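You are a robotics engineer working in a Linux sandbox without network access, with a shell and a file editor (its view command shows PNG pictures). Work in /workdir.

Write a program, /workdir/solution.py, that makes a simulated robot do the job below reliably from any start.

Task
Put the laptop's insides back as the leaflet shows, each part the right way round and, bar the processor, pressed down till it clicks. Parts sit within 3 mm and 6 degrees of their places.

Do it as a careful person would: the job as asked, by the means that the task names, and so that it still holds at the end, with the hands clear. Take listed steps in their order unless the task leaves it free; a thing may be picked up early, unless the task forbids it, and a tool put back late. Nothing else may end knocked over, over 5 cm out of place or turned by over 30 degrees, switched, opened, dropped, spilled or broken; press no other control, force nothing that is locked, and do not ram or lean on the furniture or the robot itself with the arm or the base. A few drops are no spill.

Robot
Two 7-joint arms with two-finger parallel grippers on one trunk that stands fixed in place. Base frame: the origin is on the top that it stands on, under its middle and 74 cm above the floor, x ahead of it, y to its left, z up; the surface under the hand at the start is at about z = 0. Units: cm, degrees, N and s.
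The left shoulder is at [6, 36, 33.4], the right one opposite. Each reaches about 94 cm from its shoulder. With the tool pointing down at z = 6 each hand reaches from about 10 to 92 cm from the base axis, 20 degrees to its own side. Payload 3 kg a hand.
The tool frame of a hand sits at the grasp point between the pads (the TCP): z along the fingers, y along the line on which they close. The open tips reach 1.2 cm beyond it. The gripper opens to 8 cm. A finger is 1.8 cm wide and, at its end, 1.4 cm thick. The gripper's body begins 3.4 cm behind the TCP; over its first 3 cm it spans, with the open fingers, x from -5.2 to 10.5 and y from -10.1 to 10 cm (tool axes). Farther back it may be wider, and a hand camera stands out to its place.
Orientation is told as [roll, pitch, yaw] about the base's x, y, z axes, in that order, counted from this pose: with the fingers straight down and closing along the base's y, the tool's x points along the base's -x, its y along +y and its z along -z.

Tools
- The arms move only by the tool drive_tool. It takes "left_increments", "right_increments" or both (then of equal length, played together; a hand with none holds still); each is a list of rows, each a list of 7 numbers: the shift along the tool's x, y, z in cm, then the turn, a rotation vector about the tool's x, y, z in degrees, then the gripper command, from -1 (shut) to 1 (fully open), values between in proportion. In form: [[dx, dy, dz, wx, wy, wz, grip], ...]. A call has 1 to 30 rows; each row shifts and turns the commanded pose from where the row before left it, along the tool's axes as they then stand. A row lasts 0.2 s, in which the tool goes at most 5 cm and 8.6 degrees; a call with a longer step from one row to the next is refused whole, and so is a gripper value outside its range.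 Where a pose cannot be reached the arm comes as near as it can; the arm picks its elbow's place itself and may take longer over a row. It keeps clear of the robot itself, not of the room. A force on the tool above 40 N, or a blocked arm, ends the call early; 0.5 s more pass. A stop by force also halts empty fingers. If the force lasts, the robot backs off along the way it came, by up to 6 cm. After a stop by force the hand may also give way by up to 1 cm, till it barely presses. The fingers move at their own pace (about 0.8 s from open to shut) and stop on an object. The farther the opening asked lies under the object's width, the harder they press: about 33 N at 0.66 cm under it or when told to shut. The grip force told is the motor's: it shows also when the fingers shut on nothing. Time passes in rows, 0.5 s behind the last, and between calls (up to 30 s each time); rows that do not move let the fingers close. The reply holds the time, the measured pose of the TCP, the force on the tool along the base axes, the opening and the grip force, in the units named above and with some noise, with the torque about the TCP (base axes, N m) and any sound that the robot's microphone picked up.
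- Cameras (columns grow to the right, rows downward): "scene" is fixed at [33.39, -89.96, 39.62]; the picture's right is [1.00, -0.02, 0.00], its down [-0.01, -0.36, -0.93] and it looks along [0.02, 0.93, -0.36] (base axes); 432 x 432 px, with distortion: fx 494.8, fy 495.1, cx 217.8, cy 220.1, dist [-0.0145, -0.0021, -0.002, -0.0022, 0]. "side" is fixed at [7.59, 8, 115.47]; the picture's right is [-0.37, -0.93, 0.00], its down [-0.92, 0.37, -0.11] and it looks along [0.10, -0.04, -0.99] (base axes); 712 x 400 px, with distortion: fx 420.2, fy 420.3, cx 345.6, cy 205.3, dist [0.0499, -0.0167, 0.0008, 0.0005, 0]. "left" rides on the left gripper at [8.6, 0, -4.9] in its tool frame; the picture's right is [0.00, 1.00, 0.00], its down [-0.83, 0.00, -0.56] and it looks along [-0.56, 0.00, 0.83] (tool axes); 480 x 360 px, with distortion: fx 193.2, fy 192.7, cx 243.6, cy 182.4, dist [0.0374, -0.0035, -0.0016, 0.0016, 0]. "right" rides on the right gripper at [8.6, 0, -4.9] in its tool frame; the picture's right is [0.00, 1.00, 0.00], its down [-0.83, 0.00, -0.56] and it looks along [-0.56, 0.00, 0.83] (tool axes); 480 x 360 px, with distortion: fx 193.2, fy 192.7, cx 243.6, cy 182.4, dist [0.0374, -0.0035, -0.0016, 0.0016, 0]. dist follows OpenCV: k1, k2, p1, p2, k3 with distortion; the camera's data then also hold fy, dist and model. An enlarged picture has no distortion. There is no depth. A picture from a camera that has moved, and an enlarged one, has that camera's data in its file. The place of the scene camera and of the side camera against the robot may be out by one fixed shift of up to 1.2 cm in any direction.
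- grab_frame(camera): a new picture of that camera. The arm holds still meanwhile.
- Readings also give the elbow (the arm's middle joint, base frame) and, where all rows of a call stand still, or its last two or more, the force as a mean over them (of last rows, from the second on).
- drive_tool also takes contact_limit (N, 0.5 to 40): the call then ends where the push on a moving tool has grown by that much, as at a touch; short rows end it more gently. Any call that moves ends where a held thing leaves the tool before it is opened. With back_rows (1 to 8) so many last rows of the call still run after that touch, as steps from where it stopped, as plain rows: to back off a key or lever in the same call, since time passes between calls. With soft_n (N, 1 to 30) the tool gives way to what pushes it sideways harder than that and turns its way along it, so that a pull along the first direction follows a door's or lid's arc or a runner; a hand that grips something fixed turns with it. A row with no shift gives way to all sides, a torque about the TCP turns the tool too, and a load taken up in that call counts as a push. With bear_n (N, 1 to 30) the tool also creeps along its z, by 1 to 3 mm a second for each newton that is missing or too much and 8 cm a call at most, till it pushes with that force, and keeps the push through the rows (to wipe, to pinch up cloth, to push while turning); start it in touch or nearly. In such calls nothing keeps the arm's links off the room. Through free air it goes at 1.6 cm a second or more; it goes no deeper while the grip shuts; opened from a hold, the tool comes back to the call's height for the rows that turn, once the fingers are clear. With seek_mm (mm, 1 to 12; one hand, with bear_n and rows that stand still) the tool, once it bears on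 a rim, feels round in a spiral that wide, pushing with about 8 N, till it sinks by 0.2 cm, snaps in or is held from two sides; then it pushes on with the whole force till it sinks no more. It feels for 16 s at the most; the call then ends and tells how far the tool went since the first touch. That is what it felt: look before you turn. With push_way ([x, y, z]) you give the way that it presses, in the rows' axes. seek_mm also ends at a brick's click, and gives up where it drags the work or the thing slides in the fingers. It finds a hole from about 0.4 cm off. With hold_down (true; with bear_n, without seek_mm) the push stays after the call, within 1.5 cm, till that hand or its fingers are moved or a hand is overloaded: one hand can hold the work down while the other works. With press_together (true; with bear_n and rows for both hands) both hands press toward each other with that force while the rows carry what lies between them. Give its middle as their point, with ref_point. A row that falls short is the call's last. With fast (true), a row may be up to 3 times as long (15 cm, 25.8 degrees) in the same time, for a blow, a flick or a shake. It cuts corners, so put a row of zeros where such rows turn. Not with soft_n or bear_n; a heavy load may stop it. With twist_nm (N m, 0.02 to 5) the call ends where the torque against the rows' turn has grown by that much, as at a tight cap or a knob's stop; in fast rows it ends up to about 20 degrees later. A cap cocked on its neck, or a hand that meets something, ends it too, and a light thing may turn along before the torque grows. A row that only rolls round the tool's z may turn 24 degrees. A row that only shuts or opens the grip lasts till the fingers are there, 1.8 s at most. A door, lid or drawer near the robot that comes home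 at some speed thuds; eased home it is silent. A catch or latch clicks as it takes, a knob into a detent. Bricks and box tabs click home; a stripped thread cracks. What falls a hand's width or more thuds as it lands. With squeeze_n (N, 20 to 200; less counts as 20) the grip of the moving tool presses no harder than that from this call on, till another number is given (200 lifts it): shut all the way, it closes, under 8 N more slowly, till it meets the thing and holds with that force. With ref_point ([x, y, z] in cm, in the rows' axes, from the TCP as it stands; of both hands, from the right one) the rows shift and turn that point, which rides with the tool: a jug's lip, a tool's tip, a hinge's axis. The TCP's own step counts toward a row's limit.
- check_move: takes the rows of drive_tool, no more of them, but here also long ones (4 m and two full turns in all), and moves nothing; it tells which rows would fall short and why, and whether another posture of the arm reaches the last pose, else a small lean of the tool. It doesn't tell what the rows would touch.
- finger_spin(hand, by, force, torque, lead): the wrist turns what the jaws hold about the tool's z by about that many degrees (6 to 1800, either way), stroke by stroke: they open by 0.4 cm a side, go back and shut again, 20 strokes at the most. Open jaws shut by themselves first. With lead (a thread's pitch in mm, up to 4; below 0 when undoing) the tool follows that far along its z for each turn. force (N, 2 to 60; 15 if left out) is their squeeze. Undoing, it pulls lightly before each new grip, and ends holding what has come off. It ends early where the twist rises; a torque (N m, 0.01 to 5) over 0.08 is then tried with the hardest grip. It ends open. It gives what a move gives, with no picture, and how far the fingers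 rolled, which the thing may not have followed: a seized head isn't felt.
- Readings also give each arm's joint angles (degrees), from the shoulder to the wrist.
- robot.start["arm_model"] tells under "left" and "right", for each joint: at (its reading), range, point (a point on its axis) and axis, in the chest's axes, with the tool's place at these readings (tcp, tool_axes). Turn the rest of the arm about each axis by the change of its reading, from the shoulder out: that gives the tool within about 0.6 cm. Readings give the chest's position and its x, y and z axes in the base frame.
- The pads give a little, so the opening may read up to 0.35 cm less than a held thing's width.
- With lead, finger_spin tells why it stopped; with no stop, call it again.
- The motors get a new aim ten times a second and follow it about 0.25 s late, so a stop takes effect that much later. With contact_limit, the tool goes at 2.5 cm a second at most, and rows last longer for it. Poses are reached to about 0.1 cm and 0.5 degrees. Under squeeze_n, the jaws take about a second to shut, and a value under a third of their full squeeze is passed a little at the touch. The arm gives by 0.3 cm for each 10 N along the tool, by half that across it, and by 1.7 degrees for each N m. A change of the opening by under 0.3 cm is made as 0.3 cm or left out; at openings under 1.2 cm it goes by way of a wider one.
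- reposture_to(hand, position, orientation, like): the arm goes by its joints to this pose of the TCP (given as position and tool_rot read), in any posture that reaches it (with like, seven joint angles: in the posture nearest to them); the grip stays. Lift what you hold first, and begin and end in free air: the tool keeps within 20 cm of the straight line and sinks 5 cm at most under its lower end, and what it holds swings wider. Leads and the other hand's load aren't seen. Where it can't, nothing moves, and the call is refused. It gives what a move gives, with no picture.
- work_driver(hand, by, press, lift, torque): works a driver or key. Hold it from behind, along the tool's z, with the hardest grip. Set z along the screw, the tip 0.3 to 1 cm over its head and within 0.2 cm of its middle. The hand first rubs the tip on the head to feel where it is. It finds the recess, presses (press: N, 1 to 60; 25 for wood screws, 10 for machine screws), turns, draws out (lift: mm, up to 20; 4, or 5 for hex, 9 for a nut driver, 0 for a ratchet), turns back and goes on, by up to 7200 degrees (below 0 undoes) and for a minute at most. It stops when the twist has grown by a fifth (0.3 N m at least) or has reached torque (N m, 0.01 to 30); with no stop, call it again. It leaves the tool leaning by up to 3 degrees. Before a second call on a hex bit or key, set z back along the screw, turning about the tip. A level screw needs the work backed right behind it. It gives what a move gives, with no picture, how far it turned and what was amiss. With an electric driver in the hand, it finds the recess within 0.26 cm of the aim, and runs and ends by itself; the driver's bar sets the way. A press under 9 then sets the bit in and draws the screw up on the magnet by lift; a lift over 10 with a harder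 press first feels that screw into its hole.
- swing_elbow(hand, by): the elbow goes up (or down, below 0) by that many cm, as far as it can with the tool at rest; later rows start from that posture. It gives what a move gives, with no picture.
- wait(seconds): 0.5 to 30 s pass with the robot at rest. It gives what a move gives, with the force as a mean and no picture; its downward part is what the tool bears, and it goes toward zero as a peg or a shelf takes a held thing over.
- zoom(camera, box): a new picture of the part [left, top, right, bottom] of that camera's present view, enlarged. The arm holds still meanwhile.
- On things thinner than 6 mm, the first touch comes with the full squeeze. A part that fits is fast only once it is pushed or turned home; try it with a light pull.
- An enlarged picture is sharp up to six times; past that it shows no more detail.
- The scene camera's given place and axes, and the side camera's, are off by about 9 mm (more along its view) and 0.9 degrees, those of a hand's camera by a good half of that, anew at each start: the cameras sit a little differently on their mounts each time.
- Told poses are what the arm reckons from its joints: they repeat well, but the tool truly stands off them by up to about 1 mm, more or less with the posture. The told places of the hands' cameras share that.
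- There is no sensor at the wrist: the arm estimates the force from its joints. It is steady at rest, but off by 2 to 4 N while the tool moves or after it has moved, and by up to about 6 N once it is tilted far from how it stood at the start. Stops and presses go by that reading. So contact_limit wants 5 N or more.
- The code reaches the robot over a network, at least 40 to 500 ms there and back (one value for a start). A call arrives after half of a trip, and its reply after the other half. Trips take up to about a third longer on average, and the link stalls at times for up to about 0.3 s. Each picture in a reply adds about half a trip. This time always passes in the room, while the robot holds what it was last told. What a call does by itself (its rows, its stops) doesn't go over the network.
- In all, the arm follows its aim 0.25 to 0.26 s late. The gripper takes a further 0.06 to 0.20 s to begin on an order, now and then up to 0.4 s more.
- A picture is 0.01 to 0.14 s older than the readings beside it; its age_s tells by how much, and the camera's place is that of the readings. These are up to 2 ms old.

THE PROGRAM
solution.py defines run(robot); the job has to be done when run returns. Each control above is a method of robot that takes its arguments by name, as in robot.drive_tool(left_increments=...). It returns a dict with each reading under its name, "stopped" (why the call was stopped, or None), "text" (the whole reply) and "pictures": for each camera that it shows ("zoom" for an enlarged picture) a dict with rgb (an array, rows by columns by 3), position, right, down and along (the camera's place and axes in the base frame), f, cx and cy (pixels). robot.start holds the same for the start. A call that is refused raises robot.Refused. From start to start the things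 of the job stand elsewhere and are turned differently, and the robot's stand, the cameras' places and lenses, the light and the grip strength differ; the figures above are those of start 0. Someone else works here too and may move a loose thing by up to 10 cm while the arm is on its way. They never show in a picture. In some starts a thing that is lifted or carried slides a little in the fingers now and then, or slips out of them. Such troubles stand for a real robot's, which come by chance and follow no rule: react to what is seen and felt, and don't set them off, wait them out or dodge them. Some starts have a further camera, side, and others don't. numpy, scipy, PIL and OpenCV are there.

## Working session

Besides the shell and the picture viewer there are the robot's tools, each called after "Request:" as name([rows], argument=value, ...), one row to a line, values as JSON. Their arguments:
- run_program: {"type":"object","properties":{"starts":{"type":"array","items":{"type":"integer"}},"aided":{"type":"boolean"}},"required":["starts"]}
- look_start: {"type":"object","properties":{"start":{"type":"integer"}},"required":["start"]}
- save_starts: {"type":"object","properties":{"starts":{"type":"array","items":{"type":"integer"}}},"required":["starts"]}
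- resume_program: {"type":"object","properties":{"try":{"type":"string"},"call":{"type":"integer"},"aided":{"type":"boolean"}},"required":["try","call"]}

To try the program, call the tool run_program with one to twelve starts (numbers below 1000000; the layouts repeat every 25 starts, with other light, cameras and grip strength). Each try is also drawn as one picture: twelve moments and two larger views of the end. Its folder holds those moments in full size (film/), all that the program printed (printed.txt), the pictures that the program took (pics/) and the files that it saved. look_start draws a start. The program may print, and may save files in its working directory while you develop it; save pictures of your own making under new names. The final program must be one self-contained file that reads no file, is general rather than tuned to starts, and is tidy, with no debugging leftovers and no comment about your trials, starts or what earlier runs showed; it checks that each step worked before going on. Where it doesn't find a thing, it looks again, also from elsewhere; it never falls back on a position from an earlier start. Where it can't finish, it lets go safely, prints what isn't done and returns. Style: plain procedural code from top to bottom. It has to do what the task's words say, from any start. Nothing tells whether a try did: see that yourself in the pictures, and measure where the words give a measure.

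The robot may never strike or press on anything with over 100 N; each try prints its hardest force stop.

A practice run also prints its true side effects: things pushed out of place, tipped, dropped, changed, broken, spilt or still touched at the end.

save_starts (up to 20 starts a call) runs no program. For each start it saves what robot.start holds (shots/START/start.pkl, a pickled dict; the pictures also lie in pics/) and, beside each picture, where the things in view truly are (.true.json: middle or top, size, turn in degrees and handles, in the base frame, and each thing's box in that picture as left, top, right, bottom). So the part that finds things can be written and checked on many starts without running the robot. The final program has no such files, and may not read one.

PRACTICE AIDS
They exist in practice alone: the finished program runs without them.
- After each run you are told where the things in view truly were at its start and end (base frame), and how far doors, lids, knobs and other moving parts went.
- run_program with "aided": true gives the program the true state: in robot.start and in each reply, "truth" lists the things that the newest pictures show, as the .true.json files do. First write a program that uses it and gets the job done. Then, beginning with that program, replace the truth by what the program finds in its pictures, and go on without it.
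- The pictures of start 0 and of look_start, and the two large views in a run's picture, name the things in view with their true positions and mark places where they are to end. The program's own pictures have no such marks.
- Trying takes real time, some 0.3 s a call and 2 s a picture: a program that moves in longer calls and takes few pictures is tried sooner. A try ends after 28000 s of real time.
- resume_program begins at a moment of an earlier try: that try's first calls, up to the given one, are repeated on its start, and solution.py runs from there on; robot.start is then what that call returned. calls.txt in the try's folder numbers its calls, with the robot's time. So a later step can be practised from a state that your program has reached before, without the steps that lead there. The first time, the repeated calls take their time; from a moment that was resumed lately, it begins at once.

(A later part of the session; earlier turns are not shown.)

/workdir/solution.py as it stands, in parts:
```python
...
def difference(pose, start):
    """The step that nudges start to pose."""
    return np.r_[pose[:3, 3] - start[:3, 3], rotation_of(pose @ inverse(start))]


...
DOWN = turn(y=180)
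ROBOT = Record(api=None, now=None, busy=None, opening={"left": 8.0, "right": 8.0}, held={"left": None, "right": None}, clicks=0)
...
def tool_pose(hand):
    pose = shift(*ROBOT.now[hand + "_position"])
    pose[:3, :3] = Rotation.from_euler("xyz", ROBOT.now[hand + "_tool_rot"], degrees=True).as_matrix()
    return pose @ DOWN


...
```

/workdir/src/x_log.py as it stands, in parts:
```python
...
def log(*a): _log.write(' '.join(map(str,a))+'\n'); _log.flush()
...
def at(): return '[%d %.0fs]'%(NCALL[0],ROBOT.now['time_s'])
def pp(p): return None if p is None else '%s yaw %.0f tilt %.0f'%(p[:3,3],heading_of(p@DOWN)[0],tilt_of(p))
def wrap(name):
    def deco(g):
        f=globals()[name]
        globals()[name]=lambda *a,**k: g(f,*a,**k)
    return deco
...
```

```bash
cd /workdir && cat src/j_survey.py src/k_job.py src/x_log.py; cat v/build v/show
```

```text
# ---------------------------------------------------------------- looking for the case and the parts

def furnish(case):
    """Enters the case, and the things that stand round it, into the map of the room."""
    ROOM.frame = shift(*case[:2, 3]) @ turn(z=heading_of(case @ DOWN)[0])
    ROOM.tall = [(shape(ROBOT_BODY), np.eye(4)), (shape(SURROUNDINGS), ROOM.frame)]
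    ROOM.fixed[:] = 0
    for body, pose in [*ROOM.tall, (shape(CASE + MATS), ROOM.frame)]:
        stamp(ROOM.fixed, body, pose)


def find_case():
    case = BASES["case"]
    stamp(ROOM.fixed, shape(ROBOT_BODY), np.eye(4))
    use("right")
    for y in (-8, 8, -26):
        target = np.array([36, y, LEVEL])
        travel("right", aimed_at(target, 42, 0, 24))
        view = picture_of("right", target, 80)
        poses = [fit(case, pose, [view], [0.5, 0.5, 0.5, 1, 1, 1], (1.5, 1.0, 0.5))
                 for _, pose in likely_poses(view, pattern_of(case, np.eye(4), 0.4), 360, 3)]
        poses = [pose @ turn(z=yaw) for pose in poses for yaw in (0, 180)]
        best = max(poses, key=lambda pose: evidence(case, pose, [view]))
        if evidence(case, best, [view]) > 0.25:
            return best
    raise Trouble("the case was not found")


def calibrate(hand, rough):
    """Looks at the case from several sides, to learn where it is and how this hand's camera sits and sees."""
    case, maps, middle, views = BASES["case"], height_maps(), apply(rough, [0, 0, 1.2]), []
    use(hand)
    for yaw, pitch in ((-80, 30), (-80, 0), (0, 4), (0, 30), (80, 30), (80, 4)):
        pose = aimed_at(middle, 22, bearing(hand, middle) - SIDE[hand] * yaw, pitch)
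        if within_reach(hand, pose, maps):
            travel(hand, pose, maps)
            views += [picture_of(hand, apply(rough, [x, 0, 1.2]), 26) for x in (-8, 8)]
    pose = fit(case, rough, views[::3], [0.5, 0.5, 0.5, 1, 1, 1], (1.2,))
    ROOM.case[hand] = calibrate_mount(hand, case, pose, views, (1.5, 1.2, 1.0, 0.7, 0.5, 0.3, 0.2, 0.15, 0.12, 0.12, 0.12))
    own, seen = face_colours(case, ROOM.case[hand], views)
    WHITE_BALANCE[hand] = 0.92 * np.array(GREY) / np.median(seen[np.all(own == GREY, axis=1)], axis=0)
    if edge_score(case, ROOM.case[hand], views) < 0.4:
        raise Trouble(f"the {hand} camera does not see the case clearly")


def taken_places():
    """Marks where no further part is to be expected, or where something known could pass for one."""
    taken = np.zeros(MAP_SIZE, np.float32)
    stamp(taken, shape([solid for solid in CASE if solid[1] == STEEL] + [box(-100, -51, -40, 40, 0, 1, None)]), ROOM.frame)
    for part in ROOM.parts:
        if part.pose is not None:
            stamp(taken, shape(BOARD[1:2]) if part.name == "main board" else part.kind.body, raised(part.pose, 1))
    return cv2.dilate(taken, np.ones((5, 5)))


def recognise(parts, views, together=False):
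    """Searches the views for these parts, the large ones first. Those that are not seen are left without a pose."""
    for part in parts:
        part.pose = None
    for kind in sorted(KINDS, key=lambda kind: (kind.name in ("lid hinge", "coin cell"), -kind.size)):
        wanted = [part for part in parts if part.kind is kind]
        if not wanted or not views:
            continue
        taken = taken_places()
        found = sightings(kind, views, UPRIGHT, taken, together)
        if sum(sighting.score > 0.5 for sighting in distinct(kind, found)) < len(wanted):
            found += sightings(kind, views, kind.rests, taken, together)
        for part, sighting in zip(wanted, distinct(kind, found)):
            if sighting.score > 0.22:
                part.pose, part.doubt = sighting.pose, sighting.doubt


def survey(round_number):
    """Looks all over the table for the loose parts, in each round from other places."""
    views, sway = [], (0, 8, -8)[round_number % 3]
    for row, across in enumerate((-44, -27, -9, 9, 27, 44)[::SIDE[ROBOT.busy]]):
        for x in (12, 33, 55)[::1 if row % 2 else -1]:
            spots = np.array([(x + dx, ROOM.frame[1, 3] - across + sway + dy, LEVEL) for dx in range(-10, 11, 2) for dy in range(-10, 11, 2)])
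            spots = spots[height_at(cv2.dilate(ROOM.fixed, np.ones((61, 61))), spots) < 2.5]
            if len(spots):
                target = min(spots, key=lambda spot: np.hypot(spot[0] - x, spot[1] - ROOM.frame[1, 3] + across - sway))
                views += views_of(target, 35, 45, turned=5 * sway)
    recognise([part for part in ROOM.parts if not part.seated], views)


def examine(part):
    """Measures the part's pose from two close pictures. Tells whether it is there."""
    kind, place = part.kind, middle_of(part)
    views = views_of(place, 13 + kind.size / 2, 1.3 * kind.size + 5, (-0.3, 0.3), turned=60 * (len(kind.refuted) % 3))
    if not views:
        return False
    poses = [fit(kind.body, part.pose, views, part.doubt, (0.6, 0.4, 0.25, 0.15, 0.1))]
    if evidence(kind.body, poses[0], views) < 0.5:
        recognise([part], views, together=True)
        poses += [] if part.pose is None else [fit(kind.body, part.pose, views, part.doubt, (0.15, 0.1))]
    part.pose = max(poses, key=lambda pose: evidence(kind.body, pose, views))
    part.doubt = doubt_about(part.pose, shift(*middle_of(part)), np.array([0.15, 0.15, 0.15, 3, 3, 3]))
    if evidence(kind.body, part.pose, views) > 0.3:
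        return True
    kind.refuted.append(place)
    part.pose = None
    return False


def locate(part):
    """Finds the part: where it was last seen, else near there, else anywhere on the table."""
    if part.pose is not None:
        place = middle_of(part)
        if examine(part):
            return
        recognise([part], views_of(place, 30, 38))
    for round_number in range(1, 5):
        if part.pose is not None and examine(part):
            return
        if round_number < 4:
            survey(round_number)
    raise Trouble(f"the {part.name} was not found")
# ---------------------------------------------------------------- the job

def is_in_seat(part, height):
    """Whether the part is in its place, the right way round, and stands no more than that above it."""
    step = difference(part.pose, nearest_seat(ROBOT.busy, part))
    turned = 0 if part.name == "coin cell" else abs(step[5])
    lean = np.radians(tilt_of(part.pose)) * part.kind.size / 4
    return np.linalg.norm(step[:2]) < 0.24 and turned < 5 and step[2] + lean < height


def move(part, to_seat):
    """Brings the part to its seat, if that is asked for and can be done, or else to open ground. Tells whether it moved."""
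    maps = height_maps(part)
    grips = ways_to_pick(part, maps)
    for _ in range(5):
        plan = plan_to_seat(part, grips, maps) if to_seat else None
        if plan is None or plan.cost > 7:
            plan = cheapest([plan, plan_aside(part, grips, maps)])
        if plan is None:
            return False
        part.tried.append((plan.hand, part.pose @ tool_on(plan.grip, plan.depth)))
        try:
            go_above(part, plan)
        except Trouble:
            continue
        pick_up(part, plan)
        put_down(part, plan)
        return True
    return False


def loose_parts(without):
    return [part for part in ROOM.parts if not part.seated and part.pose is not None and part is not without]


def in_the_way(part):
    """The loose parts that lie on this part or on its seat."""
    seat = raised(nearest_seat(ROBOT.busy, part), -2)
    poses = [part.pose] + [shift(x, y) @ seat for x in (-0.6, 0.6) for y in (-0.6, 0.6)]
    return [other for other in loose_parts(part) if any(lies_over(other, part.kind.body, pose) for pose in poses)]


def set_aside(parts):
    """Takes the first of these parts that can be moved to open ground. Tells whether there was one."""
    return any(examine(other) and move(other, False) for other in parts)


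def neighbours(part):
    def distance(other):
        return np.linalg.norm(apply(other.pose, other.kind.points)[:, None] - apply(part.pose, part.kind.points), axis=2).min()

    return sorted((other for other in loose_parts(part) if distance(other) < 4), key=distance)


def work_on(part):
    """Takes one step toward having the part in place. Tells whether it is."""
    locate(part)
    if part.name == "processor" and is_in_seat(part, 0.16):
        return True
    if part.name != "processor" and is_in_seat(part, 0.45) and part.presses < 2:
        part.presses += 1
        part.pose = nearest_seat(ROBOT.busy, part)
        press_home(part)
        return part.clicked
    part.presses = 0
    if not (set_aside(in_the_way(part)) or move(part, True) or set_aside(neighbours(part)) or slide(part)):
        raise Trouble(f"there is no way to grip the {part.name}")
    return False


def install(part):
    troubles = []
    for _ in range(14):
        try:
            if work_on(part):
                part.seated, part.pose = True, nearest_seat(ROBOT.busy, part)
                return
        except Trouble as trouble:
            troubles.append(trouble)
            let_go(ROBOT.busy)
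            if len(troubles) == 8:
                break
    raise Trouble(troubles[-1] if troubles else f"the {part.name} does not go home")


def inspect():
    """Looks over the filled case, and marks the parts that are not as they should be."""
    views = [view for x in (-9, 9) for view in views_of(apply(ROOM.frame, [x, 0, 2]), 22, 26, (-0.3, 0.3))]
    for part in ROOM.parts:
        if part.name != "processor":
            others = [(other.kind.body, other.pose) for other in ROOM.parts if other is not part and other.name != "main board"]
            seen = [Record(**{**vars(view), "hiding": view.hiding + others}) for view in views]
            part.doubt = doubt_about(part.pose, part.pose, np.array([0.15, 0.15, 0.15, 2, 2, 2]))
            part.pose = fit(part.kind.body, part.pose, seen, part.doubt, (0.4, 0.25, 0.15))
            part.seated = evidence(part.kind.body, part.pose, seen) > 0.2 and is_in_seat(part, 0.3)


def run(robot):
    ROBOT.api, ROBOT.now = robot, robot.start
    ROOM.parts = [new_part(kind, seat) for kind in KINDS for seat in kind.seats]
    try:
        rough = find_case()
        furnish(rough)
        for hand in HANDS:
            calibrate(hand, rough)
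        furnish(nudged(ROOM.case["left"], difference(ROOM.case["right"], ROOM.case["left"]) / 2))
        survey(0)
        for _ in range(2):
            for part in ROOM.parts:
                if not part.seated:
                    install(part)
            inspect()
            if all(part.seated for part in ROOM.parts):
                break
    except Trouble as trouble:
        print("Stopped:", trouble)
    for hand in HANDS:
        try:
            let_go(hand)
            park(hand)
        except Trouble as trouble:
            print("Stopped:", trouble)
    missing = [part.name for part in ROOM.parts if not part.seated]
    print("Not done: " + ", ".join(missing) if missing else "All parts are in place.")
import pickle, time as _time, traceback, builtins
_log=open('log.txt','w')
def log(*a): _log.write(' '.join(map(str,a))+'\n'); _log.flush()
def print(*a): log(*a); builtins.print(*a)
np.set_printoptions(precision=2,suppress=True,linewidth=170)
def pack(v): return dict(rgb=np.uint8(v.rgb),told=v.told,hand=v.hand,f=v.f,centre=v.centre,tool=v.hiding[0][1],w=v.w,mount=MOUNT[v.hand].copy(),wb=WHITE_BALANCE[v.hand].copy())
NCALL=[0]; KEPT=[]; LAST=[]; TRUTH={}
def at(): return '[%d %.0fs]'%(NCALL[0],ROBOT.now['time_s'])
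def pp(p): return None if p is None else '%s yaw %.0f tilt %.0f'%(p[:3,3],heading_of(p@DOWN)[0],tilt_of(p))
def wrap(name):
    def deco(g):
        f=globals()[name]
        globals()[name]=lambda *a,**k: g(f,*a,**k)
    return deco
@wrap('call')
def _(f,control,**a):
    r=f(control,**a); NCALL[0]+=1
    for l in r['text'].splitlines():
        if l.startswith('heard'): log('     HEARD',at(),control,l)
    if control=='check_move' and 'every row is in reach' not in r['text']: log('     check',r['text'].split('(')[-1][:110])
    if r.get('stopped') and 'force on the tool changed' not in r['stopped']: log('     STOPPED',at(),control,r['stopped'][:150])
    return r
@wrap('picture_of')
def _(f,h,*a):
    v=f(h,*a); v.w=ROBOT.now[h+'_grip_width']; LAST.append(v); del LAST[:-30]; return v
def keep(tag,name,pose,views):
    KEPT.append((tag,name,NCALL[0],pose,[pack(v) for v in views]))
    with open('kept.pkl','ab') as fh: pickle.dump(KEPT.pop(),fh)
_init=Trouble.__init__
def _ti(self,*a): _init(self,*a); log('   TROUBLE',at(),str(a[0])[:200])
Trouble.__init__=_ti
@wrap('stretch')
def _(f,h,m): log('     stretch',at(),h,ROBOT.now[h+'_joint angles']); f(h,m)
@wrap('calibrate')
def _(f,h,r): f(h,r); log('calib',at(),h,pp(ROOM.case[h]),WHITE_BALANCE[h]); keep('case',h,ROOM.case[h],[])
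@wrap('recognise')
def _(f,parts,views,together=False):
    t=_time.process_time(); f(parts,views,together)
    if not together: keep('survey','',None,views)
    log('   recognise',at(),len(views),'views cpu %.0f'%(_time.process_time()-t),*['\n      %s %s'%(p.name,pp(None if p.pose is None else p.pose@shift(*p.kind.middle))) for p in parts] if not together else [pp(parts[0].pose)])
@wrap('examine')
def _(f,p):
    q=p.pose; r=f(p); keep('examine',p.name,p.pose if r else q,LAST[-2:])
    log('  examine',at(),p.name,ROBOT.busy,r,r and pp(p.pose@shift(*p.kind.middle)),r and 'ev %.2f'%evidence(p.kind.body,p.pose,LAST[-2:]), difference(p.pose,nearest_seat(ROBOT.busy,p)) if r and gap(p.pose,nearest_seat(ROBOT.busy,p))[0]<2 else ''); return r
@wrap('install')
def _(f,p): log(p.name.upper(),at()); f(p)
@wrap('go_above')
def _(f,p,pl):
    g=pl.grip; log('  plan',at(),p.name,pl.hand,'SEAT' if pl.to_seat else 'ASIDE '+pp(pl.goal),'w %.2f'%g.width,g.frame[:3,3],'pitch',g.pitch,'depth %.2f drop %.2f spread %.1f cost %.1f'%(pl.depth,pl.drop,g.spread,pl.cost)); f(p,pl)
@wrap('check_hold')
def _(f,h,p,g):
    a=p.in_hand
    try: f(h,p,g)
    finally:
        keep('hold',p.name,tool_pose(h)@p.in_hand,LAST[-1:])
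        log('   hold',at(),'w %.2f'%ROBOT.now[h+'_grip_width'],p.in_hand[:3,3]-a[:3,3],rotation_of(p.in_hand@inverse(a)),'%.2f'%edge_score(p.kind.body,tool_pose(h)@p.in_hand,LAST[-1:]))
SEAT=[None]
@wrap('seat_as_seen')
def _(f,h,p,s): r=f(h,p,s); SEAT[0]=r; log('   seat',difference(r,s)); return r
@wrap('release')
def _(f,h):
    L=ROBOT.held[h]; g=SEAT[0] if L.plan.to_seat and SEAT[0] is not None else L.plan.goal
    log('   release',at(),difference(tool_pose(h)@L.part.in_hand,g),ROBOT.now[h+'_force']); f(h)
@wrap('bear_down')
def _(f,h,n,**k): a=tool_pose(h); f(h,n,**k); log('   bear',at(),n,k,difference(tool_pose(h),a)[:3],ROBOT.now[h+'_force'])
@wrap('inspect')
def _(f):
    f(); keep('inspect','',None,LAST[-4:])
    for p in ROOM.parts: log('inspect',p.name,p.seated,difference(p.pose,nearest_seat(ROBOT.busy,p)))
@wrap('run')
def _(f,robot):
    try: f(robot)
    except Exception: log(traceback.format_exc()); builtins.print('CRASH')
    log('end',at(),'cpu %.0f'%_time.process_time())
#!/bin/bash
# v/build [experiment]  -> solution.py
cd /workdir
python3 - "$@" <<'P'
import sys,glob
fs=sorted(glob.glob('src/[a-w]_*.py'))+['src/x_%s.py'%a for a in sys.argv[1:]]
open('solution.py','w').write('\n\n'.join(open(f).read() for f in fs))
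P
python3 -c "import ast;ast.parse(open('solution.py').read())"
#!/bin/bash
# v/show log [exclude regex]
sed -e 's/stopped in row \([0-9]*\) (.* hand): the force on the tool changed.*tool got/TOUCH\1/' -e "s/'size.*'yaw/'yaw/" -e "s/{'name': '[a-z ]*', //" -e "s/'//g" -e 's/\[ */[/g' -e 's/  */ /g' $1 | grep -v -E "^ (${2:-zzz})" | cut -c1-${3:-200}
```

```bash
cd /workdir && cat >> src/x_log.py <<'E'
@wrap('touch')
def _(f,h,t,*a): log('   touch',at(),h,pp(t@DOWN)); f(h,t,*a); log('   touched',at(),difference(tool_pose(h),t)[:3],ROBOT.now[h+'_force'])
@wrap('plan_to_slide')
def _(f,p,m): r=f(p,m); log('  slideplan',at(),p.name,r and (r.hand,r.step[:3,3])); return r
E
v/build log && wc -l solution.py
```

```text
1766 solution.py
```

Request:
run_program(starts=[0,6,7,10])

```text
start 0: the program ran to its end; ended at 978 s after 828 calls; force stops 3, the hardest at 40 N; side effects: none; picture: runs/028_start0/film.png
truly, at the start (base frame, cm): processor middle [22.9, -0.1, 0.8], turned -69.0 degrees; main board middle [55.4, 33.0, 1.4], turned -177.0 degrees; cooling fan middle [24.3, 43.0, 1.2], turned 67.0 degrees; hard drive middle [12.0, 21.6, 0.4], turned -71.0 degrees; flat battery middle [46.4, -33.1, 1.1], turned 103.0 degrees; speaker middle [37.6, -19.4, 0.8], turned -97.0 degrees; speaker middle [38.9, -22.7, 1.4], turned -90.0 degrees; lid hinge middle [29.0, -22.0, 0.8], turned 137.0 degrees; lid hinge middle [39.0, -44.3, 0.6], turned -171.0 degrees; power jack middle [42.0, 20.9, 1.6], turned -178.0 degrees; port board middle [33.3, -31.7, 1.3], turned -97.0 degrees; memory stick middle [24.6, -20.0, 1.0], turned -90.0 degrees; memory stick middle [24.6, -30.2, 1.0], turned -90.0 degrees; radio card middle [31.4, -25.0, 1.0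], turned -90.0 degrees; coin cell middle [34.8, -36.7, 0.4], turned -94.0 degrees; heat sink middle [36.2, 52.3, 1.0], turned -142.0 degrees
truly, at the end (base frame, cm): processor middle [42.8, 7.3, 2.3], turned -90.0 degrees; main board middle [41.2, 2.5, 2.4], turned -90.0 degrees; cooling fan middle [38.4, 16.2, 1.9], turned -90.0 degrees; hard drive middle [30.1, 12.1, 1.8], turned -90.0 degrees; flat battery middle [30.1, -0.5, 1.8], turned -90.0 degrees; speaker middle [29.6, 18.3, 1.9], turned -90.0 degrees; speaker middle [29.6, -10.3, 1.9], turned -90.0 degrees; lid hinge middle [45.8, 16.6, 2.0], turned 90.0 degrees; lid hinge middle [45.8, -9.2, 2.0], turned -89.0 degrees; power jack middle [42.0, -10.6, 2.0], turned -92.0 degrees; port board middle [37.2, -10.0, 1.9], turned -90.0 degrees; memory stick middle [44.0, -2.1, 2.3], turned -90.0 degrees; memory stick middle [38.4, -2.1, 2.3], turned -90.0 degrees; radio card middle [37.7, 8.5, 2.3], turned -91.0 degrees; coin cell middle [37.6, 3.7, 2.3], turned -140.0 degrees; heat sink middle [42.8, 11.4, 2.5], turned -91.0 degrees
All parts are in place.

start 6: the program ran to its end; ended at 630 s after 700 calls; force stops 0; side effects: none; picture: runs/028_start6/film.png
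truly, at the start (base frame, cm): processor middle [22.6, -23.1, 0.8], turned -50.0 degrees; main board middle [48.7, 16.3, 1.7], turned 134.0 degrees; cooling fan middle [24.4, 16.1, 1.4], turned 175.0 degrees; hard drive middle [14.2, -17.3, 0.4], turned -109.0 degrees; flat battery middle [58.6, -46.7, 0.5], turned 96.0 degrees; speaker middle [37.3, -39.2, 1.0], turned -86.0 degrees; speaker middle [38.9, -42.7, 1.4], turned -90.0 degrees; lid hinge middle [50.8, -20.9, 0.6], turned 28.0 degrees; lid hinge middle [8.9, -51.3, 0.6], turned -13.0 degrees; power jack middle [25.1, 23.2, 0.8], turned 85.0 degrees; port board middle [31.4, -51.5, 1.3], turned -90.0 degrees; memory stick middle [24.6, -40.0, 1.0], turned -90.0 degrees; memory stick middle [24.6, -50.2, 1.0], turned -90.0 degrees; radio card middle [37.7, -49.1, 1.0], turned -115.0 degrees; coin cell middle [28.1, -57.0, 0.4], turned -92.0 degrees; heat sink middle [16.8, 6.9, 1.1], turned 16.0 degrees
truly, at the end (base frame, cm): processor middle [16.9, -29.0, 0.2], turned -60.0 degrees; main board middle [41.2, -17.5, 2.4], turned -90.0 degrees; cooling fan middle [24.4, 16.1, 1.4], turned 175.0 degrees; hard drive middle [14.2, -17.3, 0.4], turned -109.0 degrees; flat battery middle [58.6, -46.7, 0.5], turned 96.0 degrees; speaker middle [37.3, -39.2, 1.0], turned -86.0 degrees; speaker middle [38.9, -42.7, 1.4], turned -90.0 degrees; lid hinge middle [50.8, -20.9, 0.6], turned 28.0 degrees; lid hinge middle [8.9, -51.3, 0.6], turned -13.0 degrees; power jack middle [25.1, 23.2, 0.8], turned 85.0 degrees; port board middle [31.4, -51.5, 1.3], turned -90.0 degrees; memory stick middle [24.6, -40.0, 1.0], turned -90.0 degrees; memory stick middle [24.6, -50.2, 1.0], turned -90.0 degrees; radio card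 middle [37.7, -49.1, 1.0], turned -115.0 degrees; coin cell middle [28.1, -57.0, 0.4], turned -92.0 degrees; heat sink middle [16.8, 6.9, 1.1], turned 16.0 degrees
Stopped: there is no way to grip the processor
Not done: processor, cooling fan, heat sink, coin cell, radio card, memory stick, memory stick, lid hinge, lid hinge, port board, power jack, flat battery, hard drive, speaker, speaker

start 7: the program ran to its end; ended at 1522 s after 923 calls; force stops 2, the hardest at 40 N; side effects: none; picture: runs/028_start7/film.png
truly, at the start (base frame, cm): processor middle [53.1, -38.4, 0.3], turned -61.0 degrees; main board middle [45.9, 23.5, 1.7], turned -90.0 degrees; cooling fan middle [20.3, 18.8, 1.0], turned 148.0 degrees; hard drive middle [9.6, 21.2, 0.4], turned 20.0 degrees; flat battery middle [41.8, -53.8, 0.5], turned -166.0 degrees; speaker middle [38.9, -27.5, 1.4], turned -90.0 degrees; speaker middle [39.8, -34.4, 0.8], turned -96.0 degrees; lid hinge middle [18.7, -17.5, 0.6], turned 128.0 degrees; lid hinge middle [49.8, -37.5, 1.4], turned 87.0 degrees; power jack middle [61.4, 25.1, 0.6], turned 32.0 degrees; port board middle [31.4, -41.5, 1.3], turned -90.0 degrees; memory stick middle [24.6, -30.0, 1.0], turned -90.0 degrees; memory stick middle [24.6, -40.2, 1.0], turned -90.0 degrees; radio card middle [31.7, -35.1, 1.0], turned -95.0 degrees; coin cell middle [32.9, -46.8, 0.7], turned -85.0 degrees; heat sink middle [35.1, 21.7, 1.4], turned -90.0 degrees
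truly, at the end (base frame, cm): processor middle [42.8, -2.7, 2.3], turned -90.0 degrees; main board middle [41.2, -7.5, 2.4], turned -90.0 degrees; cooling fan middle [38.4, 6.2, 1.9], turned -90.0 degrees; hard drive middle [30.1, 2.1, 1.8], turned -90.0 degrees; flat battery middle [30.1, -10.5, 1.8], turned -90.0 degrees; speaker middle [29.6, 8.3, 1.9], turned -90.0 degrees; speaker middle [29.6, -20.3, 1.9], turned -90.0 degrees; lid hinge middle [45.8, -19.2, 2.0], turned -90.0 degrees; lid hinge middle [45.8, 6.6, 2.0], turned 90.0 degrees; power jack middle [42.0, -20.6, 2.0], turned -90.0 degrees; port board middle [37.2, -20.0, 1.9], turned -90.0 degrees; memory stick middle [38.5, -12.1, 2.3], turned -90.0 degrees; memory stick middle [44.1, -12.1, 2.3], turned -90.0 degrees; radio card middle [37.7, -1.5, 2.3], turned -90.0 degrees; coin cell middle [37.6, -6.3, 2.3], turned -65.0 degrees; heat sink middle [42.8, 1.5, 2.5], turned -90.0 degrees
All parts are in place.

start 10: the program ran to its end; ended at 747 s after 534 calls; force stops 4, the hardest at 40 N; side effects: none; picture: runs/028_start10/film.png
truly, at the start (base frame, cm): processor middle [18.0, -5.1, 0.2], turned 148.0 degrees; main board middle [47.8, 42.8, 1.5], turned 11.0 degrees; cooling fan middle [15.6, 19.6, 0.6], turned 45.0 degrees; hard drive middle [30.8, 35.1, 1.0], turned 103.0 degrees; flat battery middle [52.6, -29.2, 1.0], turned -74.0 degrees; speaker middle [39.3, -19.1, 1.1], turned -84.0 degrees; speaker middle [40.4, -22.7, 1.4], turned -91.0 degrees; lid hinge middle [3.0, -12.5, 0.6], turned 122.0 degrees; lid hinge middle [28.8, -14.7, 1.2], turned 81.0 degrees; power jack middle [31.3, 22.4, 0.9], turned 82.0 degrees; port board middle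 [31.4, -31.5, 1.3], turned -90.0 degrees; memory stick middle [24.6, -20.0, 1.0], turned -90.0 degrees; memory stick middle [24.6, -30.2, 1.0], turned -90.0 degrees; radio card middle [31.5, -23.9, 1.0], turned -92.0 degrees; coin cell middle [39.6, -36.0, 0.4], turned -105.0 degrees; heat sink middle [18.0, 6.7, 1.2], turned 8.0 degrees
truly, at the end (base frame, cm): processor middle [42.7, 7.3, 2.3], turned -90.0 degrees; main board middle [41.1, 2.5, 2.4], turned -90.0 degrees; cooling fan middle [38.4, 16.2, 1.9], turned -90.0 degrees; hard drive middle [30.8, 35.1, 1.0], turned 103.0 degrees; flat battery middle [52.6, -29.2, 1.0], turned -74.0 degrees; speaker middle [39.3, -19.1, 1.1], turned -84.0 degrees; speaker middle [40.4, -22.7, 1.4], turned -91.0 degrees; lid hinge middle [3.0, -12.5, 0.6], turned 122.0 degrees; lid hinge middle [28.8, -14.7, 1.2], turned 81.0 degrees; power jack middle [31.3, 22.4, 0.9], turned 82.0 degrees; port board middle [31.4, -31.5, 1.3], turned -90.0 degrees; memory stick middle [24.6, -20.0, 1.0], turned -90.0 degrees; memory stick middle [24.6, -30.2, 1.0], turned -90.0 degrees; radio card middle [31.5, -23.9, 1.0], turned -92.0 degrees; coin cell middle [20.0, -0.1, 1.0], turned -130.0 degrees; heat sink middle [42.8, 11.5, 2.5], turned -90.0 degrees
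Stopped: the coin cell did not come up: stopped in row 2 (right hand): the held thing left the tool; the commanded pose is now the measured one
Not done: coin cell, radio card, memory stick, memory stick, lid hinge, lid hinge, port board, power jack, flat battery, hard drive, speaker, speaker
```

```bash
cd /workdir && v/show runs/028_start0/log.txt 'zzz' 170 | head -230
```

```text
calib [29 18s] right [36.42 3.86 0.1 ] yaw -90 tilt 0 [0.98 1.02 1.04]
calib [55 43s] left [36.38 3.99 -0.1 ] yaw -90 tilt 0 [0.98 1. 1. ]
 recognise [111 96s] 18 views cpu 30 
 main board [55.41 32.94 1.06] yaw -176 tilt 2 
 processor [22.7 -0.01 0.04] yaw -68 tilt 13 
 cooling fan [24.27 43.04 0.98] yaw 67 tilt 5 
 heat sink [36.04 52.18 1.03] yaw -141 tilt 2 
 coin cell [34.71 -36.74 0.35] yaw 10 tilt 1 
 radio card [31.38 -24.87 1.01] yaw -92 tilt 1 
 memory stick [24.63 -19.87 1.04] yaw -90 tilt 1 
 memory stick [24.5 -30.24 0.95] yaw -90 tilt 1 
 lid hinge [29.01 -22.2 0.84] yaw 138 tilt 0 
 lid hinge [39. -44.42 0.6 ] yaw 11 tilt 1 
 port board [33.25 -31.52 0.56] yaw -97 tilt 6 
 power jack [42. 20.91 1.52] yaw -175 tilt 2 
 flat battery [46.37 -33.15 0.96] yaw 103 tilt 2 
 hard drive [11.89 21.56 0.35] yaw -71 tilt 1 
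 speaker [37.57 -19.36 0.76] yaw 82 tilt 1 
 speaker [38.91 -22.68 1.37] yaw 91 tilt 1
MAIN BOARD [111 96s]
 recognise [119 134s] 2 views cpu 1 [55.38 33.05 0.33] yaw -177 tilt 3
 examine [119 134s] main board left True [55.43 33.05 1.21] yaw -177 tilt 3 ev 0.47 
 plan [119 134s] main board left SEAT w 2.97 [0.06 1.23 1.31] pitch 12 depth 0.65 drop 0.00 spread 0.9 cost 1.0
 hold [128 149s] w 2.94 [-0.02 -0.02 0.01] [0. 0. -0.05] 0.44
 hold [131 154s] w 2.94 [0.05 -0.01 -0.05] [-0.16 0.21 0. ] 0.40
 seat [-0.01 0. -0. -0. 0.01 -0.05]
 release [136 161s] [0.02 -0.01 0.2 0.12 -0.3 0.01] [-0.4, -1.1, 3.3]
 examine [144 167s] main board left True [41.08 2.5 2.4 ] yaw -90 tilt 0 ev 0.56 [-0.04 -0.02 0.13 -0. -0.22 -0.09]
 touch [144 167s] left [42.36 2.96 3.95] yaw 0 tilt 0
 touched [148 173s] [0.05 0.01 0.29] [2.1, -1.1, 1.2]
 bear [149 175s] 12 {soft_n: 3} [0.03 -0.02 -0.02] [1.0, -0.7, 10.7]
 HEARD [150 177s] drive_tool heard: snap
 bear [150 177s] 20 {soft_n: 3} [-0.05 0.03 -0.12] [0.0, 0.9, 20.8]
PROCESSOR [151 178s]
 examine [157 182s] processor left True [22.9 -0.08 0.63] yaw -68 tilt 16 ev 0.71 
 plan [157 182s] processor left SEAT w 3.50 [0. -1.2 0.3] pitch -12 depth 0.11 drop 0.00 spread 0.9 cost 3.3
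 hold [166 193s] w 3.38 [-0.01 -0.02 0.01] [-0.03 -0.21 0.22] 0.75
 hold [169 196s] w 3.38 [0.02 0.05 0.02] [-0.07 -0.17 0.41] 0.53
 seat [-0.07 -0.05 0.02 -0.01 0.01 0.06]
 release [174 200s] [0.01 0. 0.11 0.07 -0.12 -0.15] [0.0, -0.8, 3.9]
 examine [182 210s] processor left True [42.76 7.36 2.05] yaw -90 tilt 0 ev 0.70 [0.01 0. -0.07 -0.32 -0.03 -0.18]
COOLING FAN [182 210s]
 examine [188 214s] cooling fan left True [24.3 43.06 1.07] yaw 67 tilt 7 ev 0.60 
 plan [188 214s] cooling fan left SEAT w 5.60 [0. 0. 1.1] pitch 45 depth 0.95 drop 0.00 spread 0.9 cost 2.3
 hold [197 226s] w 5.52 [-0.01 0.07 0.07] [-0.08 0.3 -0.18] 0.77
 hold [200 231s] w 5.52 [0.08 -0.08 0.01] [-0.06 -0.32 0.03] 0.72
 seat [0.01 0.06 0.01 0. -0. -0.01]
 release [205 236s] [0.06 0.01 0.21 -0.13 -0.07 -0.11] [-0.4, -0.3, 0.3]
 examine [213 243s] cooling fan left True [38.42 16.23 1.9 ] yaw -90 tilt 0 ev 0.65 [0.05 0.04 0.17 -0.41 -0.08 -0.1 ]
 touch [213 243s] left [38.37 16.19 3.53] yaw 0 tilt 0
 touched [217 248s] [-0.04 0.02 0.3 ] [-1.1, -0.9, 0.8]
 bear [218 250s] 12 {soft_n: 3} [0.02 -0.02 -0.03] [-1.9, 1.2, 12.9]
 HEARD [219 252s] drive_tool heard: snap
 bear [219 252s] 20 {soft_n: 3} [-0.03 0.02 -0.08] [-2.8, 2.5, 18.2]
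HEAT SINK [220 253s]
 examine [226 258s] heat sink left True [36.04 52.23 0.78] yaw -141 tilt 6 ev 0.58 
 plan [226 258s] heat sink left SEAT w 1.44 [-8.88 -0.22 0.4 ] pitch 0 depth 0.38 drop 0.00 spread 0.9 cost 0.8
 hold [235 272s] w 1.40 [0.09 -0.01 -0.04] [0.02 -0.22 0.13] 0.43
 hold [238 274s] w 1.38 [0.07 0.04 -0.03] [-0.01 -0.26 -0.21] 0.46
 seat [-0.01 -0.06 0.01 -0.01 0. -0.08]
 STOPPED [244 282s] drive_tool stopped in row 6 (left hand): it sank and bears again, or is held from two sides; the commanded pose is now the measured one
 bear [244 282s] 7 {seek_mm: 2} [-0.05 0.1 -0.67] [-0.3, -0.1, 2.6]
 release [244 282s] [-0.04 0.1 0.16 -0.55 0.56 -0.36] [-0.3, -0.1, 2.6]
 examine [252 289s] heat sink left True [42.75 11.38 2.37] yaw -90 tilt 2 ev 0.58 [-0.01 -0.01 0.25 -1.75 -0.15 -0.09]
 touch [252 289s] left [42.75 7.36 4.67] yaw 0 tilt 0
 touched [256 294s] [0.03 -0.01 0.4 ] [0.2, -0.4, 1.9]
 bear [257 296s] 12 {soft_n: 3} [0.01 -0.06 -0.03] [-0.9, 2.4, 11.9]
 HEARD [258 298s] drive_tool heard: snap
 bear [258 298s] 20 {soft_n: 3} [-0.03 0.04 -0.13] [-1.7, 4.1, 19.5]
COIN CELL [259 299s]
 examine [267 307s] coin cell right True [34.76 -36.73 0.46] yaw 10 tilt 3 ev 0.71 
 plan [267 307s] coin cell right SEAT w 2.00 [0. 0. 0.32] pitch 0 depth 0.21 drop 0.00 spread 0.9 cost 2.7
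 STOPPED [274 317s] drive_tool stopped in row 1 (right hand): the force on the tool passed its limit at 40 N (the readings are from after the stop); the commanded pose is
 TROUBLE [274 317s] the coin cell was not gripped as planned
 examine [281 323s] coin cell right True [35.01 -36.97 0.4 ] yaw 10 tilt 3 ev 0.68 
 plan [281 323s] coin cell right SEAT w 2.00 [0. 0. 0.32] pitch 0 depth 0.19 drop 0.00 spread 0.9 cost 3.0
 STOPPED [288 332s] drive_tool stopped in row 1 (right hand): the force on the tool passed its limit at 40 N (the readings are from after the stop); the commanded pose is
 TROUBLE [288 332s] the coin cell was not gripped as planned
 recognise [295 337s] 2 views cpu 0 [34.59 -38.2 0.26] yaw 10 tilt 3
 examine [295 337s] coin cell right True [34.58 -38.2 0.43] yaw 10 tilt 4 ev 0.68 
 plan [295 337s] coin cell right SEAT w 2.00 [0. 0. 0.32] pitch 0 depth 0.24 drop 0.02 spread 0.9 cost 2.9
 hold [304 349s] w 1.84 [-0.05 -0.01 -0. ] [0.01 1.49 -0.01] 0.45
 hold [307 352s] w 1.84 [-0. -0.01 0.02] [0. 0.17 0. ] 0.48
 seat [-0.05 -0.01 -0. 0. -0. -0.01]
 release [312 357s] [-0.03 0.04 0.22 0.09 0.16 -0.07] [-1.7, 2.9, 0.7]
 examine [320 364s] coin cell right True [37.55 3.65 2.51] yaw -30 tilt 4 ev 0.69 [-0.05 -0.01 0.22 -3.88 -0.11 0.14]
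 touch [320 364s] right [37.6 3.66 3.69] yaw 60 tilt 0
 touched [324 370s] [0.04 0.06 0.05] [-1.3, -0.1, 1.1]
 bear [325 371s] 12 {soft_n: 3} [0.01 0.01 -0.03] [-2.5, -0.8, 11.2]
 HEARD [326 373s] drive_tool heard: snap
 bear [326 373s] 20 {soft_n: 3} [-0.02 -0.05 -0.11] [-1.4, -1.3, 20.0]
RADIO CARD [327 375s]
 examine [333 378s] radio card right True [31.46 -25.07 1. ] yaw -90 tilt 2 ev 0.59 
 plan [333 378s] radio card right SEAT w 3.00 [0. 0. 0.32] pitch 35 depth 0.24 drop 0.00 spread 0.9 cost 2.0
 hold [342 387s] w 2.92 [-0.04 -0.01 -0.02] [-0.23 -0.36 -0.03] 0.61
 hold [345 390s] w 2.92 [-0.01 -0.03 -0.05] [0.04 -3.2 -0.09] 0.67
 seat [0.05 0.01 0. 0. -0. -0.01]
 release [350 395s] [0.04 0.02 0.12 -0.03 -0.09 -0.08] [0.7, 1.5, 1.3]
 examine [360 408s] radio card left True [37.63 8.56 2.22] yaw -91 tilt 1 ev 0.69 [-0.01 0.01 0.09 1.17 -0.55 -0.65]
 touch [360 408s] left [37.65 8.55 3.58] yaw -90 tilt 0
 touched [364 415s] [0.03 -0.02 0.24] [0.1, -0.7, 3.4]
 HEARD [365 416s] drive_tool heard: snap
 bear [365 416s] 12 {soft_n: 3} [-0.02 -0.02 -0.13] [-2.2, 1.6, 11.2]
MEMORY STICK [366 418s]
 examine [374 427s] memory stick right True [24.62 -20.08 0.97] yaw -90 tilt 1 ev 0.68 
 plan [374 427s] memory stick left SEAT w 3.00 [-0.5 0. 0.3] pitch 0 depth 0.24 drop 0.00 spread 0.9 cost 1.7
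 hold [385 448s] w 2.88 [-0.13 -0.01 0.06] [-0.03 -0.42 0.04] 0.42
 hold [388 450s] w 2.88 [-0.02 0.02 0.01] [-0.16 -0.11 0.07] 0.39
 seat [0. -0.09 0.01 0.01 0. 0.03]
 release [393 455s] [-0. -0.01 0.1 0.11 -0.25 0.21] [1.1, -0.5, 2.1]
 examine [401 462s] memory stick left True [44.03 -2.04 2.23] yaw -90 tilt 0 ev 0.72 [-0.03 0. 0.11 -0.19 0.46 -0.06]
 touch [401 462s] left [44.06 -2.05 3.57] yaw 0 tilt 0
 touched [405 467s] [0.02 -0.01 0.25] [0.7, -1.8, 2.3]
 bear [406 469s] 12 {soft_n: 3} [0.01 -0.01 -0.02] [0.4, -1.7, 10.6]
 HEARD [407 470s] drive_tool heard: snap
 bear [407 470s] 20 {soft_n: 3} [-0.03 0.01 -0.13] [-1.1, -1.3, 18.5]
MEMORY STICK [408 472s]
 examine [416 480s] memory stick right True [24.62 -30.26 1.01] yaw -90 tilt 1 ev 0.59 
 plan [416 480s] memory stick right SEAT w 6.80 [0. 0.5 0.3] pitch 35 depth 0.24 drop 0.00 spread 0.9 cost 3.2
 hold [425 490s] w 6.67 [-0.02 -0.03 -0.06] [0.05 0.06 0.02] 0.59
 hold [428 493s] w 6.67 [0.05 0.01 -0.01] [-0.01 -1.55 0.02] 0.62
 seat [-0.01 0.01 0. 0. -0. -0.01]
 release [433 499s] [-0.03 0.02 0.13 -0.23 0.18 0.05] [0.5, 1.1, 1.3]
 examine [441 505s] memory stick right True [38.51 -2.21 2.47] yaw -90 tilt 0 ev 0.54 [-0.02 -0.04 0.14 -0.27 -0.3 0.16]
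 touch [441 505s] right [38.53 -2.17 3.77] yaw 90 tilt 0
 touched [445 512s] [0.04 -0. 0.01] [-1.0, 1.1, 1.3]
 bear [446 513s] 12 {soft_n: 3} [-0.01 0.01 -0.03] [-2.2, 0.9, 11.7]
 HEARD [447 515s] drive_tool heard: snap
 bear [447 515s] 20 {soft_n: 3} [-0.02 -0.02 -0.11] [-1.4, 0.3, 19.6]
LID HINGE [448 516s]
 examine [454 522s] lid hinge right True [28.99 -22.06 0.67] yaw 138 tilt 1 ev 0.62 
 plan [454 522s] lid hinge left SEAT w 0.90 [0. 0. 1.25] pitch 0 depth 0.49 drop 0.00 spread 0.9 cost 1.8
 hold [465 541s] w 0.78 [-0.01 0. 0.03] [0.03 -0.48 -0.05] 0.55
 hold [468 545s] w 0.78 [0.02 0.01 0.02] [-0.02 -0.49 0.01] 0.56
 seat [0.05 -0.01 -0. -0. 0. -0.01]
 release [473 550s] [0.05 -0.03 0.14 -0.02 0.12 0.09] [0.4, 0.0, 3.1]
 examine [481 557s] lid hinge left True [45.85 16.64 1.96] yaw 90 tilt 1 ev 0.72 [0.09 0.05 0.16 0.14 1.1 0.05]
 touch [481 557s] left [45.75 16.59 3.67] yaw 0 tilt 0
 touched [485 562s] [0.03 -0.03 0.31] [0.5, -1.3, 3.7]
 bear [486 564s] 12 {soft_n: 3} [0.01 0.01 -0.02] [-0.2, -1.3, 12.1]
 HEARD [487 566s] drive_tool heard: snap
 bear [487 566s] 20 {soft_n: 3} [-0.02 -0.01 -0.09] [-2.6, 0.8, 20.7]
LID HINGE [488 567s]
 examine [496 574s] lid hinge right True [38.93 -44.33 0.54] yaw 10 tilt 2 ev 0.65 
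 plan [496 574s] lid hinge right SEAT w 0.90 [0. 0. 1.25] pitch 12 depth 0.63 drop 0.00 spread 0.9 cost 0.8
 hold [505 584s] w 0.81 [-0.02 -0.03 -0.04] [0.06 -0.41 -0.09] 0.56
 hold [508 587s] w 0.81 [0.12 0.03 -0.01] [-0.1 -0.33 0.04] 0.74
 seat [-0.08 0.02 -0. 0. 0. -0.02]
 release [513 592s] [0.01 0.05 0.15 -0.1 -0.01 -0.02] [-2.0, 0.5, 1.2]
 examine [521 598s] lid hinge right True [45.8 -9.25 2.36] yaw 92 tilt 1 ev 0.65 [-0.07 0. 0.33 0.57 -0.54 1.34]
 touch [521 598s] right [45.87 -9.24 3.9 ] yaw 0 tilt 0
 touched [525 604s] [0. -0.02 0.05] [0.0, -0.2, 0.9]
 bear [526 606s] 12 {soft_n: 3} [0. 0.01 -0.02] [-1.2, -0.2, 12.1]
 HEARD [527 607s] drive_tool heard: snap
 bear [527 607s] 20 {soft_n: 3} [-0.02 -0.02 -0.1 ] [-2.9, -2.4, 20.8]
PORT BOARD [528 609s]
 examine [534 612s] port board right True [33.31 -31.76 1.36] yaw -97 tilt 16 ev 0.51 
 plan [534 612s] port board right SEAT w 1.40 [0.7 1.45 1. ] pitch -12 depth 0.51 drop 0.00 spread 0.9 cost 1.5
 hold [543 625s] w 1.29 [0.02 0.05 0. ] [-0.08 -0.9 0.1 ] 0.52
 hold [546 627s] w 1.29 [-0.04 0.01 -0. ] [0.02 -0.43 -0.05] 0.49
 seat [-0.07 0.01 0.02 0.02 0.02 0.05]
 release [551 632s] [-0.07 -0.03 0.19 0.01 -0.07 0.16] [-0.3, 0.9, 0.1]
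 examine [559 640s] port board right True [37.22 -10.08 2.12] yaw -89 tilt 0 ev 0.57 [-0.07 0.01 0.22 -0.18 0.1 0.31]
 touch [559 640s] right [37.29 -10.08 3.65] yaw 0 tilt 0
 touched [563 647s] [0.02 -0.03 0.05] [-1.1, -0.1, 1.6]
 bear [564 649s] 12 {soft_n: 3} [0.01 0.03 -0.02] [-1.3, -2.4, 10.6]
 HEARD [565 650s] drive_tool heard: snap
 bear [565 650s] 20 {soft_n: 3} [-0.06 -0.01 -0.09] [-5.0, -1.5, 20.2]
POWER JACK [566 652s]
 examine [574 660s] power jack left True [41.98 20.91 1.35] yaw -178 tilt 2 ev 0.66 
 plan [574 660s] power jack left SEAT w 1.60 [0. -0.5 1.2] pitch 0 depth 0.65 drop 0.00 spread 0.9 cost 0.9
 hold [583 670s] w 1.52 [-0.1 -0.02 0.03] [0.03 0.72 -0.02] 0.69
 hold [586 674s] w 1.52 [-0.09 0.09 0.07] [0.13 -1.1 -0.18] 0.73
 seat [0. 0.04 0. 0. -0. -0.03]
 release [591 679s] [0.01 0.02 0.19 0.25 -0.06 0.01] [-1.4, -0.9, 6.0]
 examine [601 693s] power jack right True [41.86 -10.66 2.26] yaw -89 tilt 6 ev 0.62 [-0.28 0. 0.24 0.09 6.52 0.78]
 plan [601 693s] power jack right SEAT w 1.60 [0. 0. 1.2] pitch 0 depth 0.87 drop 0.00 spread 0.9 cost 0.0
 hold [610 706s] w 1.52 [-0.35 0.08 0.18] [0.22 -0.03 -0.04] 0.63
 hold [613 706s] w 1.52 [0.09 0.02 -0.04] [0.03 -0.27 -0.1 ] 0.63
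 seat [0.02 -0.01 -0. 0. -0. -0.02]
 release [618 712s] [0.03 -0. 0.27 -0.38 0.07 0.03] [-1.7, 1.6, -0.5]
 examine [626 720s] power jack right True [42.13 -10.68 2.27] yaw -88 tilt 8 ev 0.69 [0.13 -0.01 0.25 0.14 -7.49 1.53]
 touch [626 720s] right [42.08 -10.66 3.88] yaw 0 tilt 0
 touched [630 726s] [0.02 -0.06 0.19] [-0.8, 0.6, -0.4]
 HEARD [631 728s] drive_tool heard: snap
 bear [631 728s] 12 {soft_n: 3} [-0.07 0.04 -0.29] [-0.8, -0.2, 13.8]
FLAT BATTERY [632 730s]
 examine [638 733s] flat battery right True [46.4 -33.14 1.09] yaw 103 tilt 4 ev 0.74 
 plan [638 733s] flat battery right SEAT w 5.40 [0. 0. 0.9] pitch 0 depth 0.86 drop 0.00 spread 0.9 cost 0.4
 hold [647 745s] w 5.36 [0.01 0.03 -0.04] [0.08 -0.12 0.19] 0.60
 hold [650 751s] w 5.36 [0.06 -0.03 -0.03] [0.2 -0.18 0.02] 0.56
 seat [0. 0.06 -0.01 -0.02 -0. -0.11]
 release [655 755s] [-0.03 0.06 0.28 0.06 0.18 0.1 ] [-3.5, 2.0, -2.7]
 examine [663 763s] flat battery right True [30.15 -0.62 1.97] yaw -90 tilt 1 ev 0.65 [-0.01 0.03 0.12 0.47 0.37 -0.1 ]
 touch [663 763s] right [30.16 -0.65 3.53] yaw 90 tilt 0
 touched [667 769s] [0.1 0.01 0.07] [-1.2, 0.7, 0.0]
 bear [668 770s] 12 {soft_n: 3} [0.02 0.05 -0.03] [-1.6, -2.8, 13.4]
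 HEARD [669 772s] drive_tool heard: snap
 bear [669 772s] 20 {soft_n: 3} [-0.01 -0.04 -0.08] [-3.4, -3.4, 21.6]
HARD DRIVE [670 774s]
 examine [678 785s] hard drive left True [11.92 21.68 0.27] yaw -71 tilt 1 ev 0.65 
 plan [678 785s] hard drive right SEAT w 5.40 [0. 0. 0.8] pitch 0 depth 0.42 drop 0.00 spread 0.9 cost 2.0
 check row 24: the arm would meet the other arm; short by 3.5 cm and 6.0 degrees; no clear posture reaches the last p
 check row 26: the arm would meet the other arm; short by 1.0 cm and 0.0 degrees; no clear posture reaches the last p
 check row 26: the arm would meet the other arm; short by 0.8 cm and 0.0 degrees; no clear posture reaches the last p
 check row 27: the arm would meet the other arm; short by 5.9 cm and 0.0 degrees; no clear posture reaches the last p
 stretch [684 790s] right [-19.2, -30.1, -19.3, 142.4, -10.7, 66.6, 8.5]
 check row 16: the arm would meet the other arm; short by 3.6 cm and 6.0 degrees; no clear posture reaches the last p
 check row 18: the arm would meet the other arm; short by 0.7 cm and 0.0 degrees; no clear posture reaches the last p
 check row 20: the arm would meet the other arm; short by 0.5 cm and 0.0 degrees; no clear posture reaches the last p
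 check row 23: the arm would meet the other arm; short by 2.2 cm and 0.0 degrees; no clear posture reaches the last p
 TROUBLE [691 796s] the right hand has no way to [12. 22. 5.]
 plan [691 796s] hard drive right SEAT w 5.40 [0. 0. 0.8] pitch -24 depth 0.42 drop 0.00 spread 0.9 cost 3.2
 hold [700 807s] w 5.29 [-0.02 0.01 -0.17] [-0.38 0.63 0.1 ] 0.51
 hold [703 810s] w 5.29 [0.05 0. -0. ] [0.17 0.04 0.06] 0.49
 seat [0. 0.02 -0. 0.01 -0.01 -0.03]
 release [708 815s] [-0.06 0.16 0.24 0.13 -0.12 -0.24] [-0.8, 4.0, 0.8]
 examine [718 831s] hard drive left True [30.09 12.12 1.73] yaw -90 tilt 1 ev 0.68 [0.01 0.01 0.14 -1.35 -0.47 0.3 ]
 touch [718 831s] left [30.08 12.11 3.23] yaw -90 tilt 0
 touched [722 838s] [0.01 -0.03 0.31] [1.7, -1.8, 1.8]
 bear [723 840s] 12 {soft_n: 3} [0.02 0. -0.02] [-0.3, 0.0, 12.0]
 HEARD [724 841s] drive_tool heard: snap
 STOPPED [724 841s] drive_tool stopped in row 4 (left hand): the force on the tool passed its limit at 40 N (the readings are from after the stop); the commanded pose is 
 bear [724 841s] 20 {soft_n: 3} [-0.05 0.04 -0.11] [0.3, 1.6, 7.2]
SPEAKER [725 842s]
 stretch [727 846s] right [-146.6, 60.6, 123.6, 138.3, -46.7, 87.4, 39.9]
 examine [736 860s] speaker right True [37.67 -19.47 0.84] yaw 83 tilt 0 ev 0.66 
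 plan [736 860s] speaker right SEAT w 4.74 [0. 0. 1.1] pitch 0 depth 0.71 drop 0.00 spread 0.9 cost 1.4
 hold [745 870s] w 4.67 [-0.02 0. -0.03] [-0.01 -0.38 -0.02] 0.46
 hold [748 874s] w 4.67 [0.12 0. -0.04] [-0.02 7.77 0.02] 0.52
```

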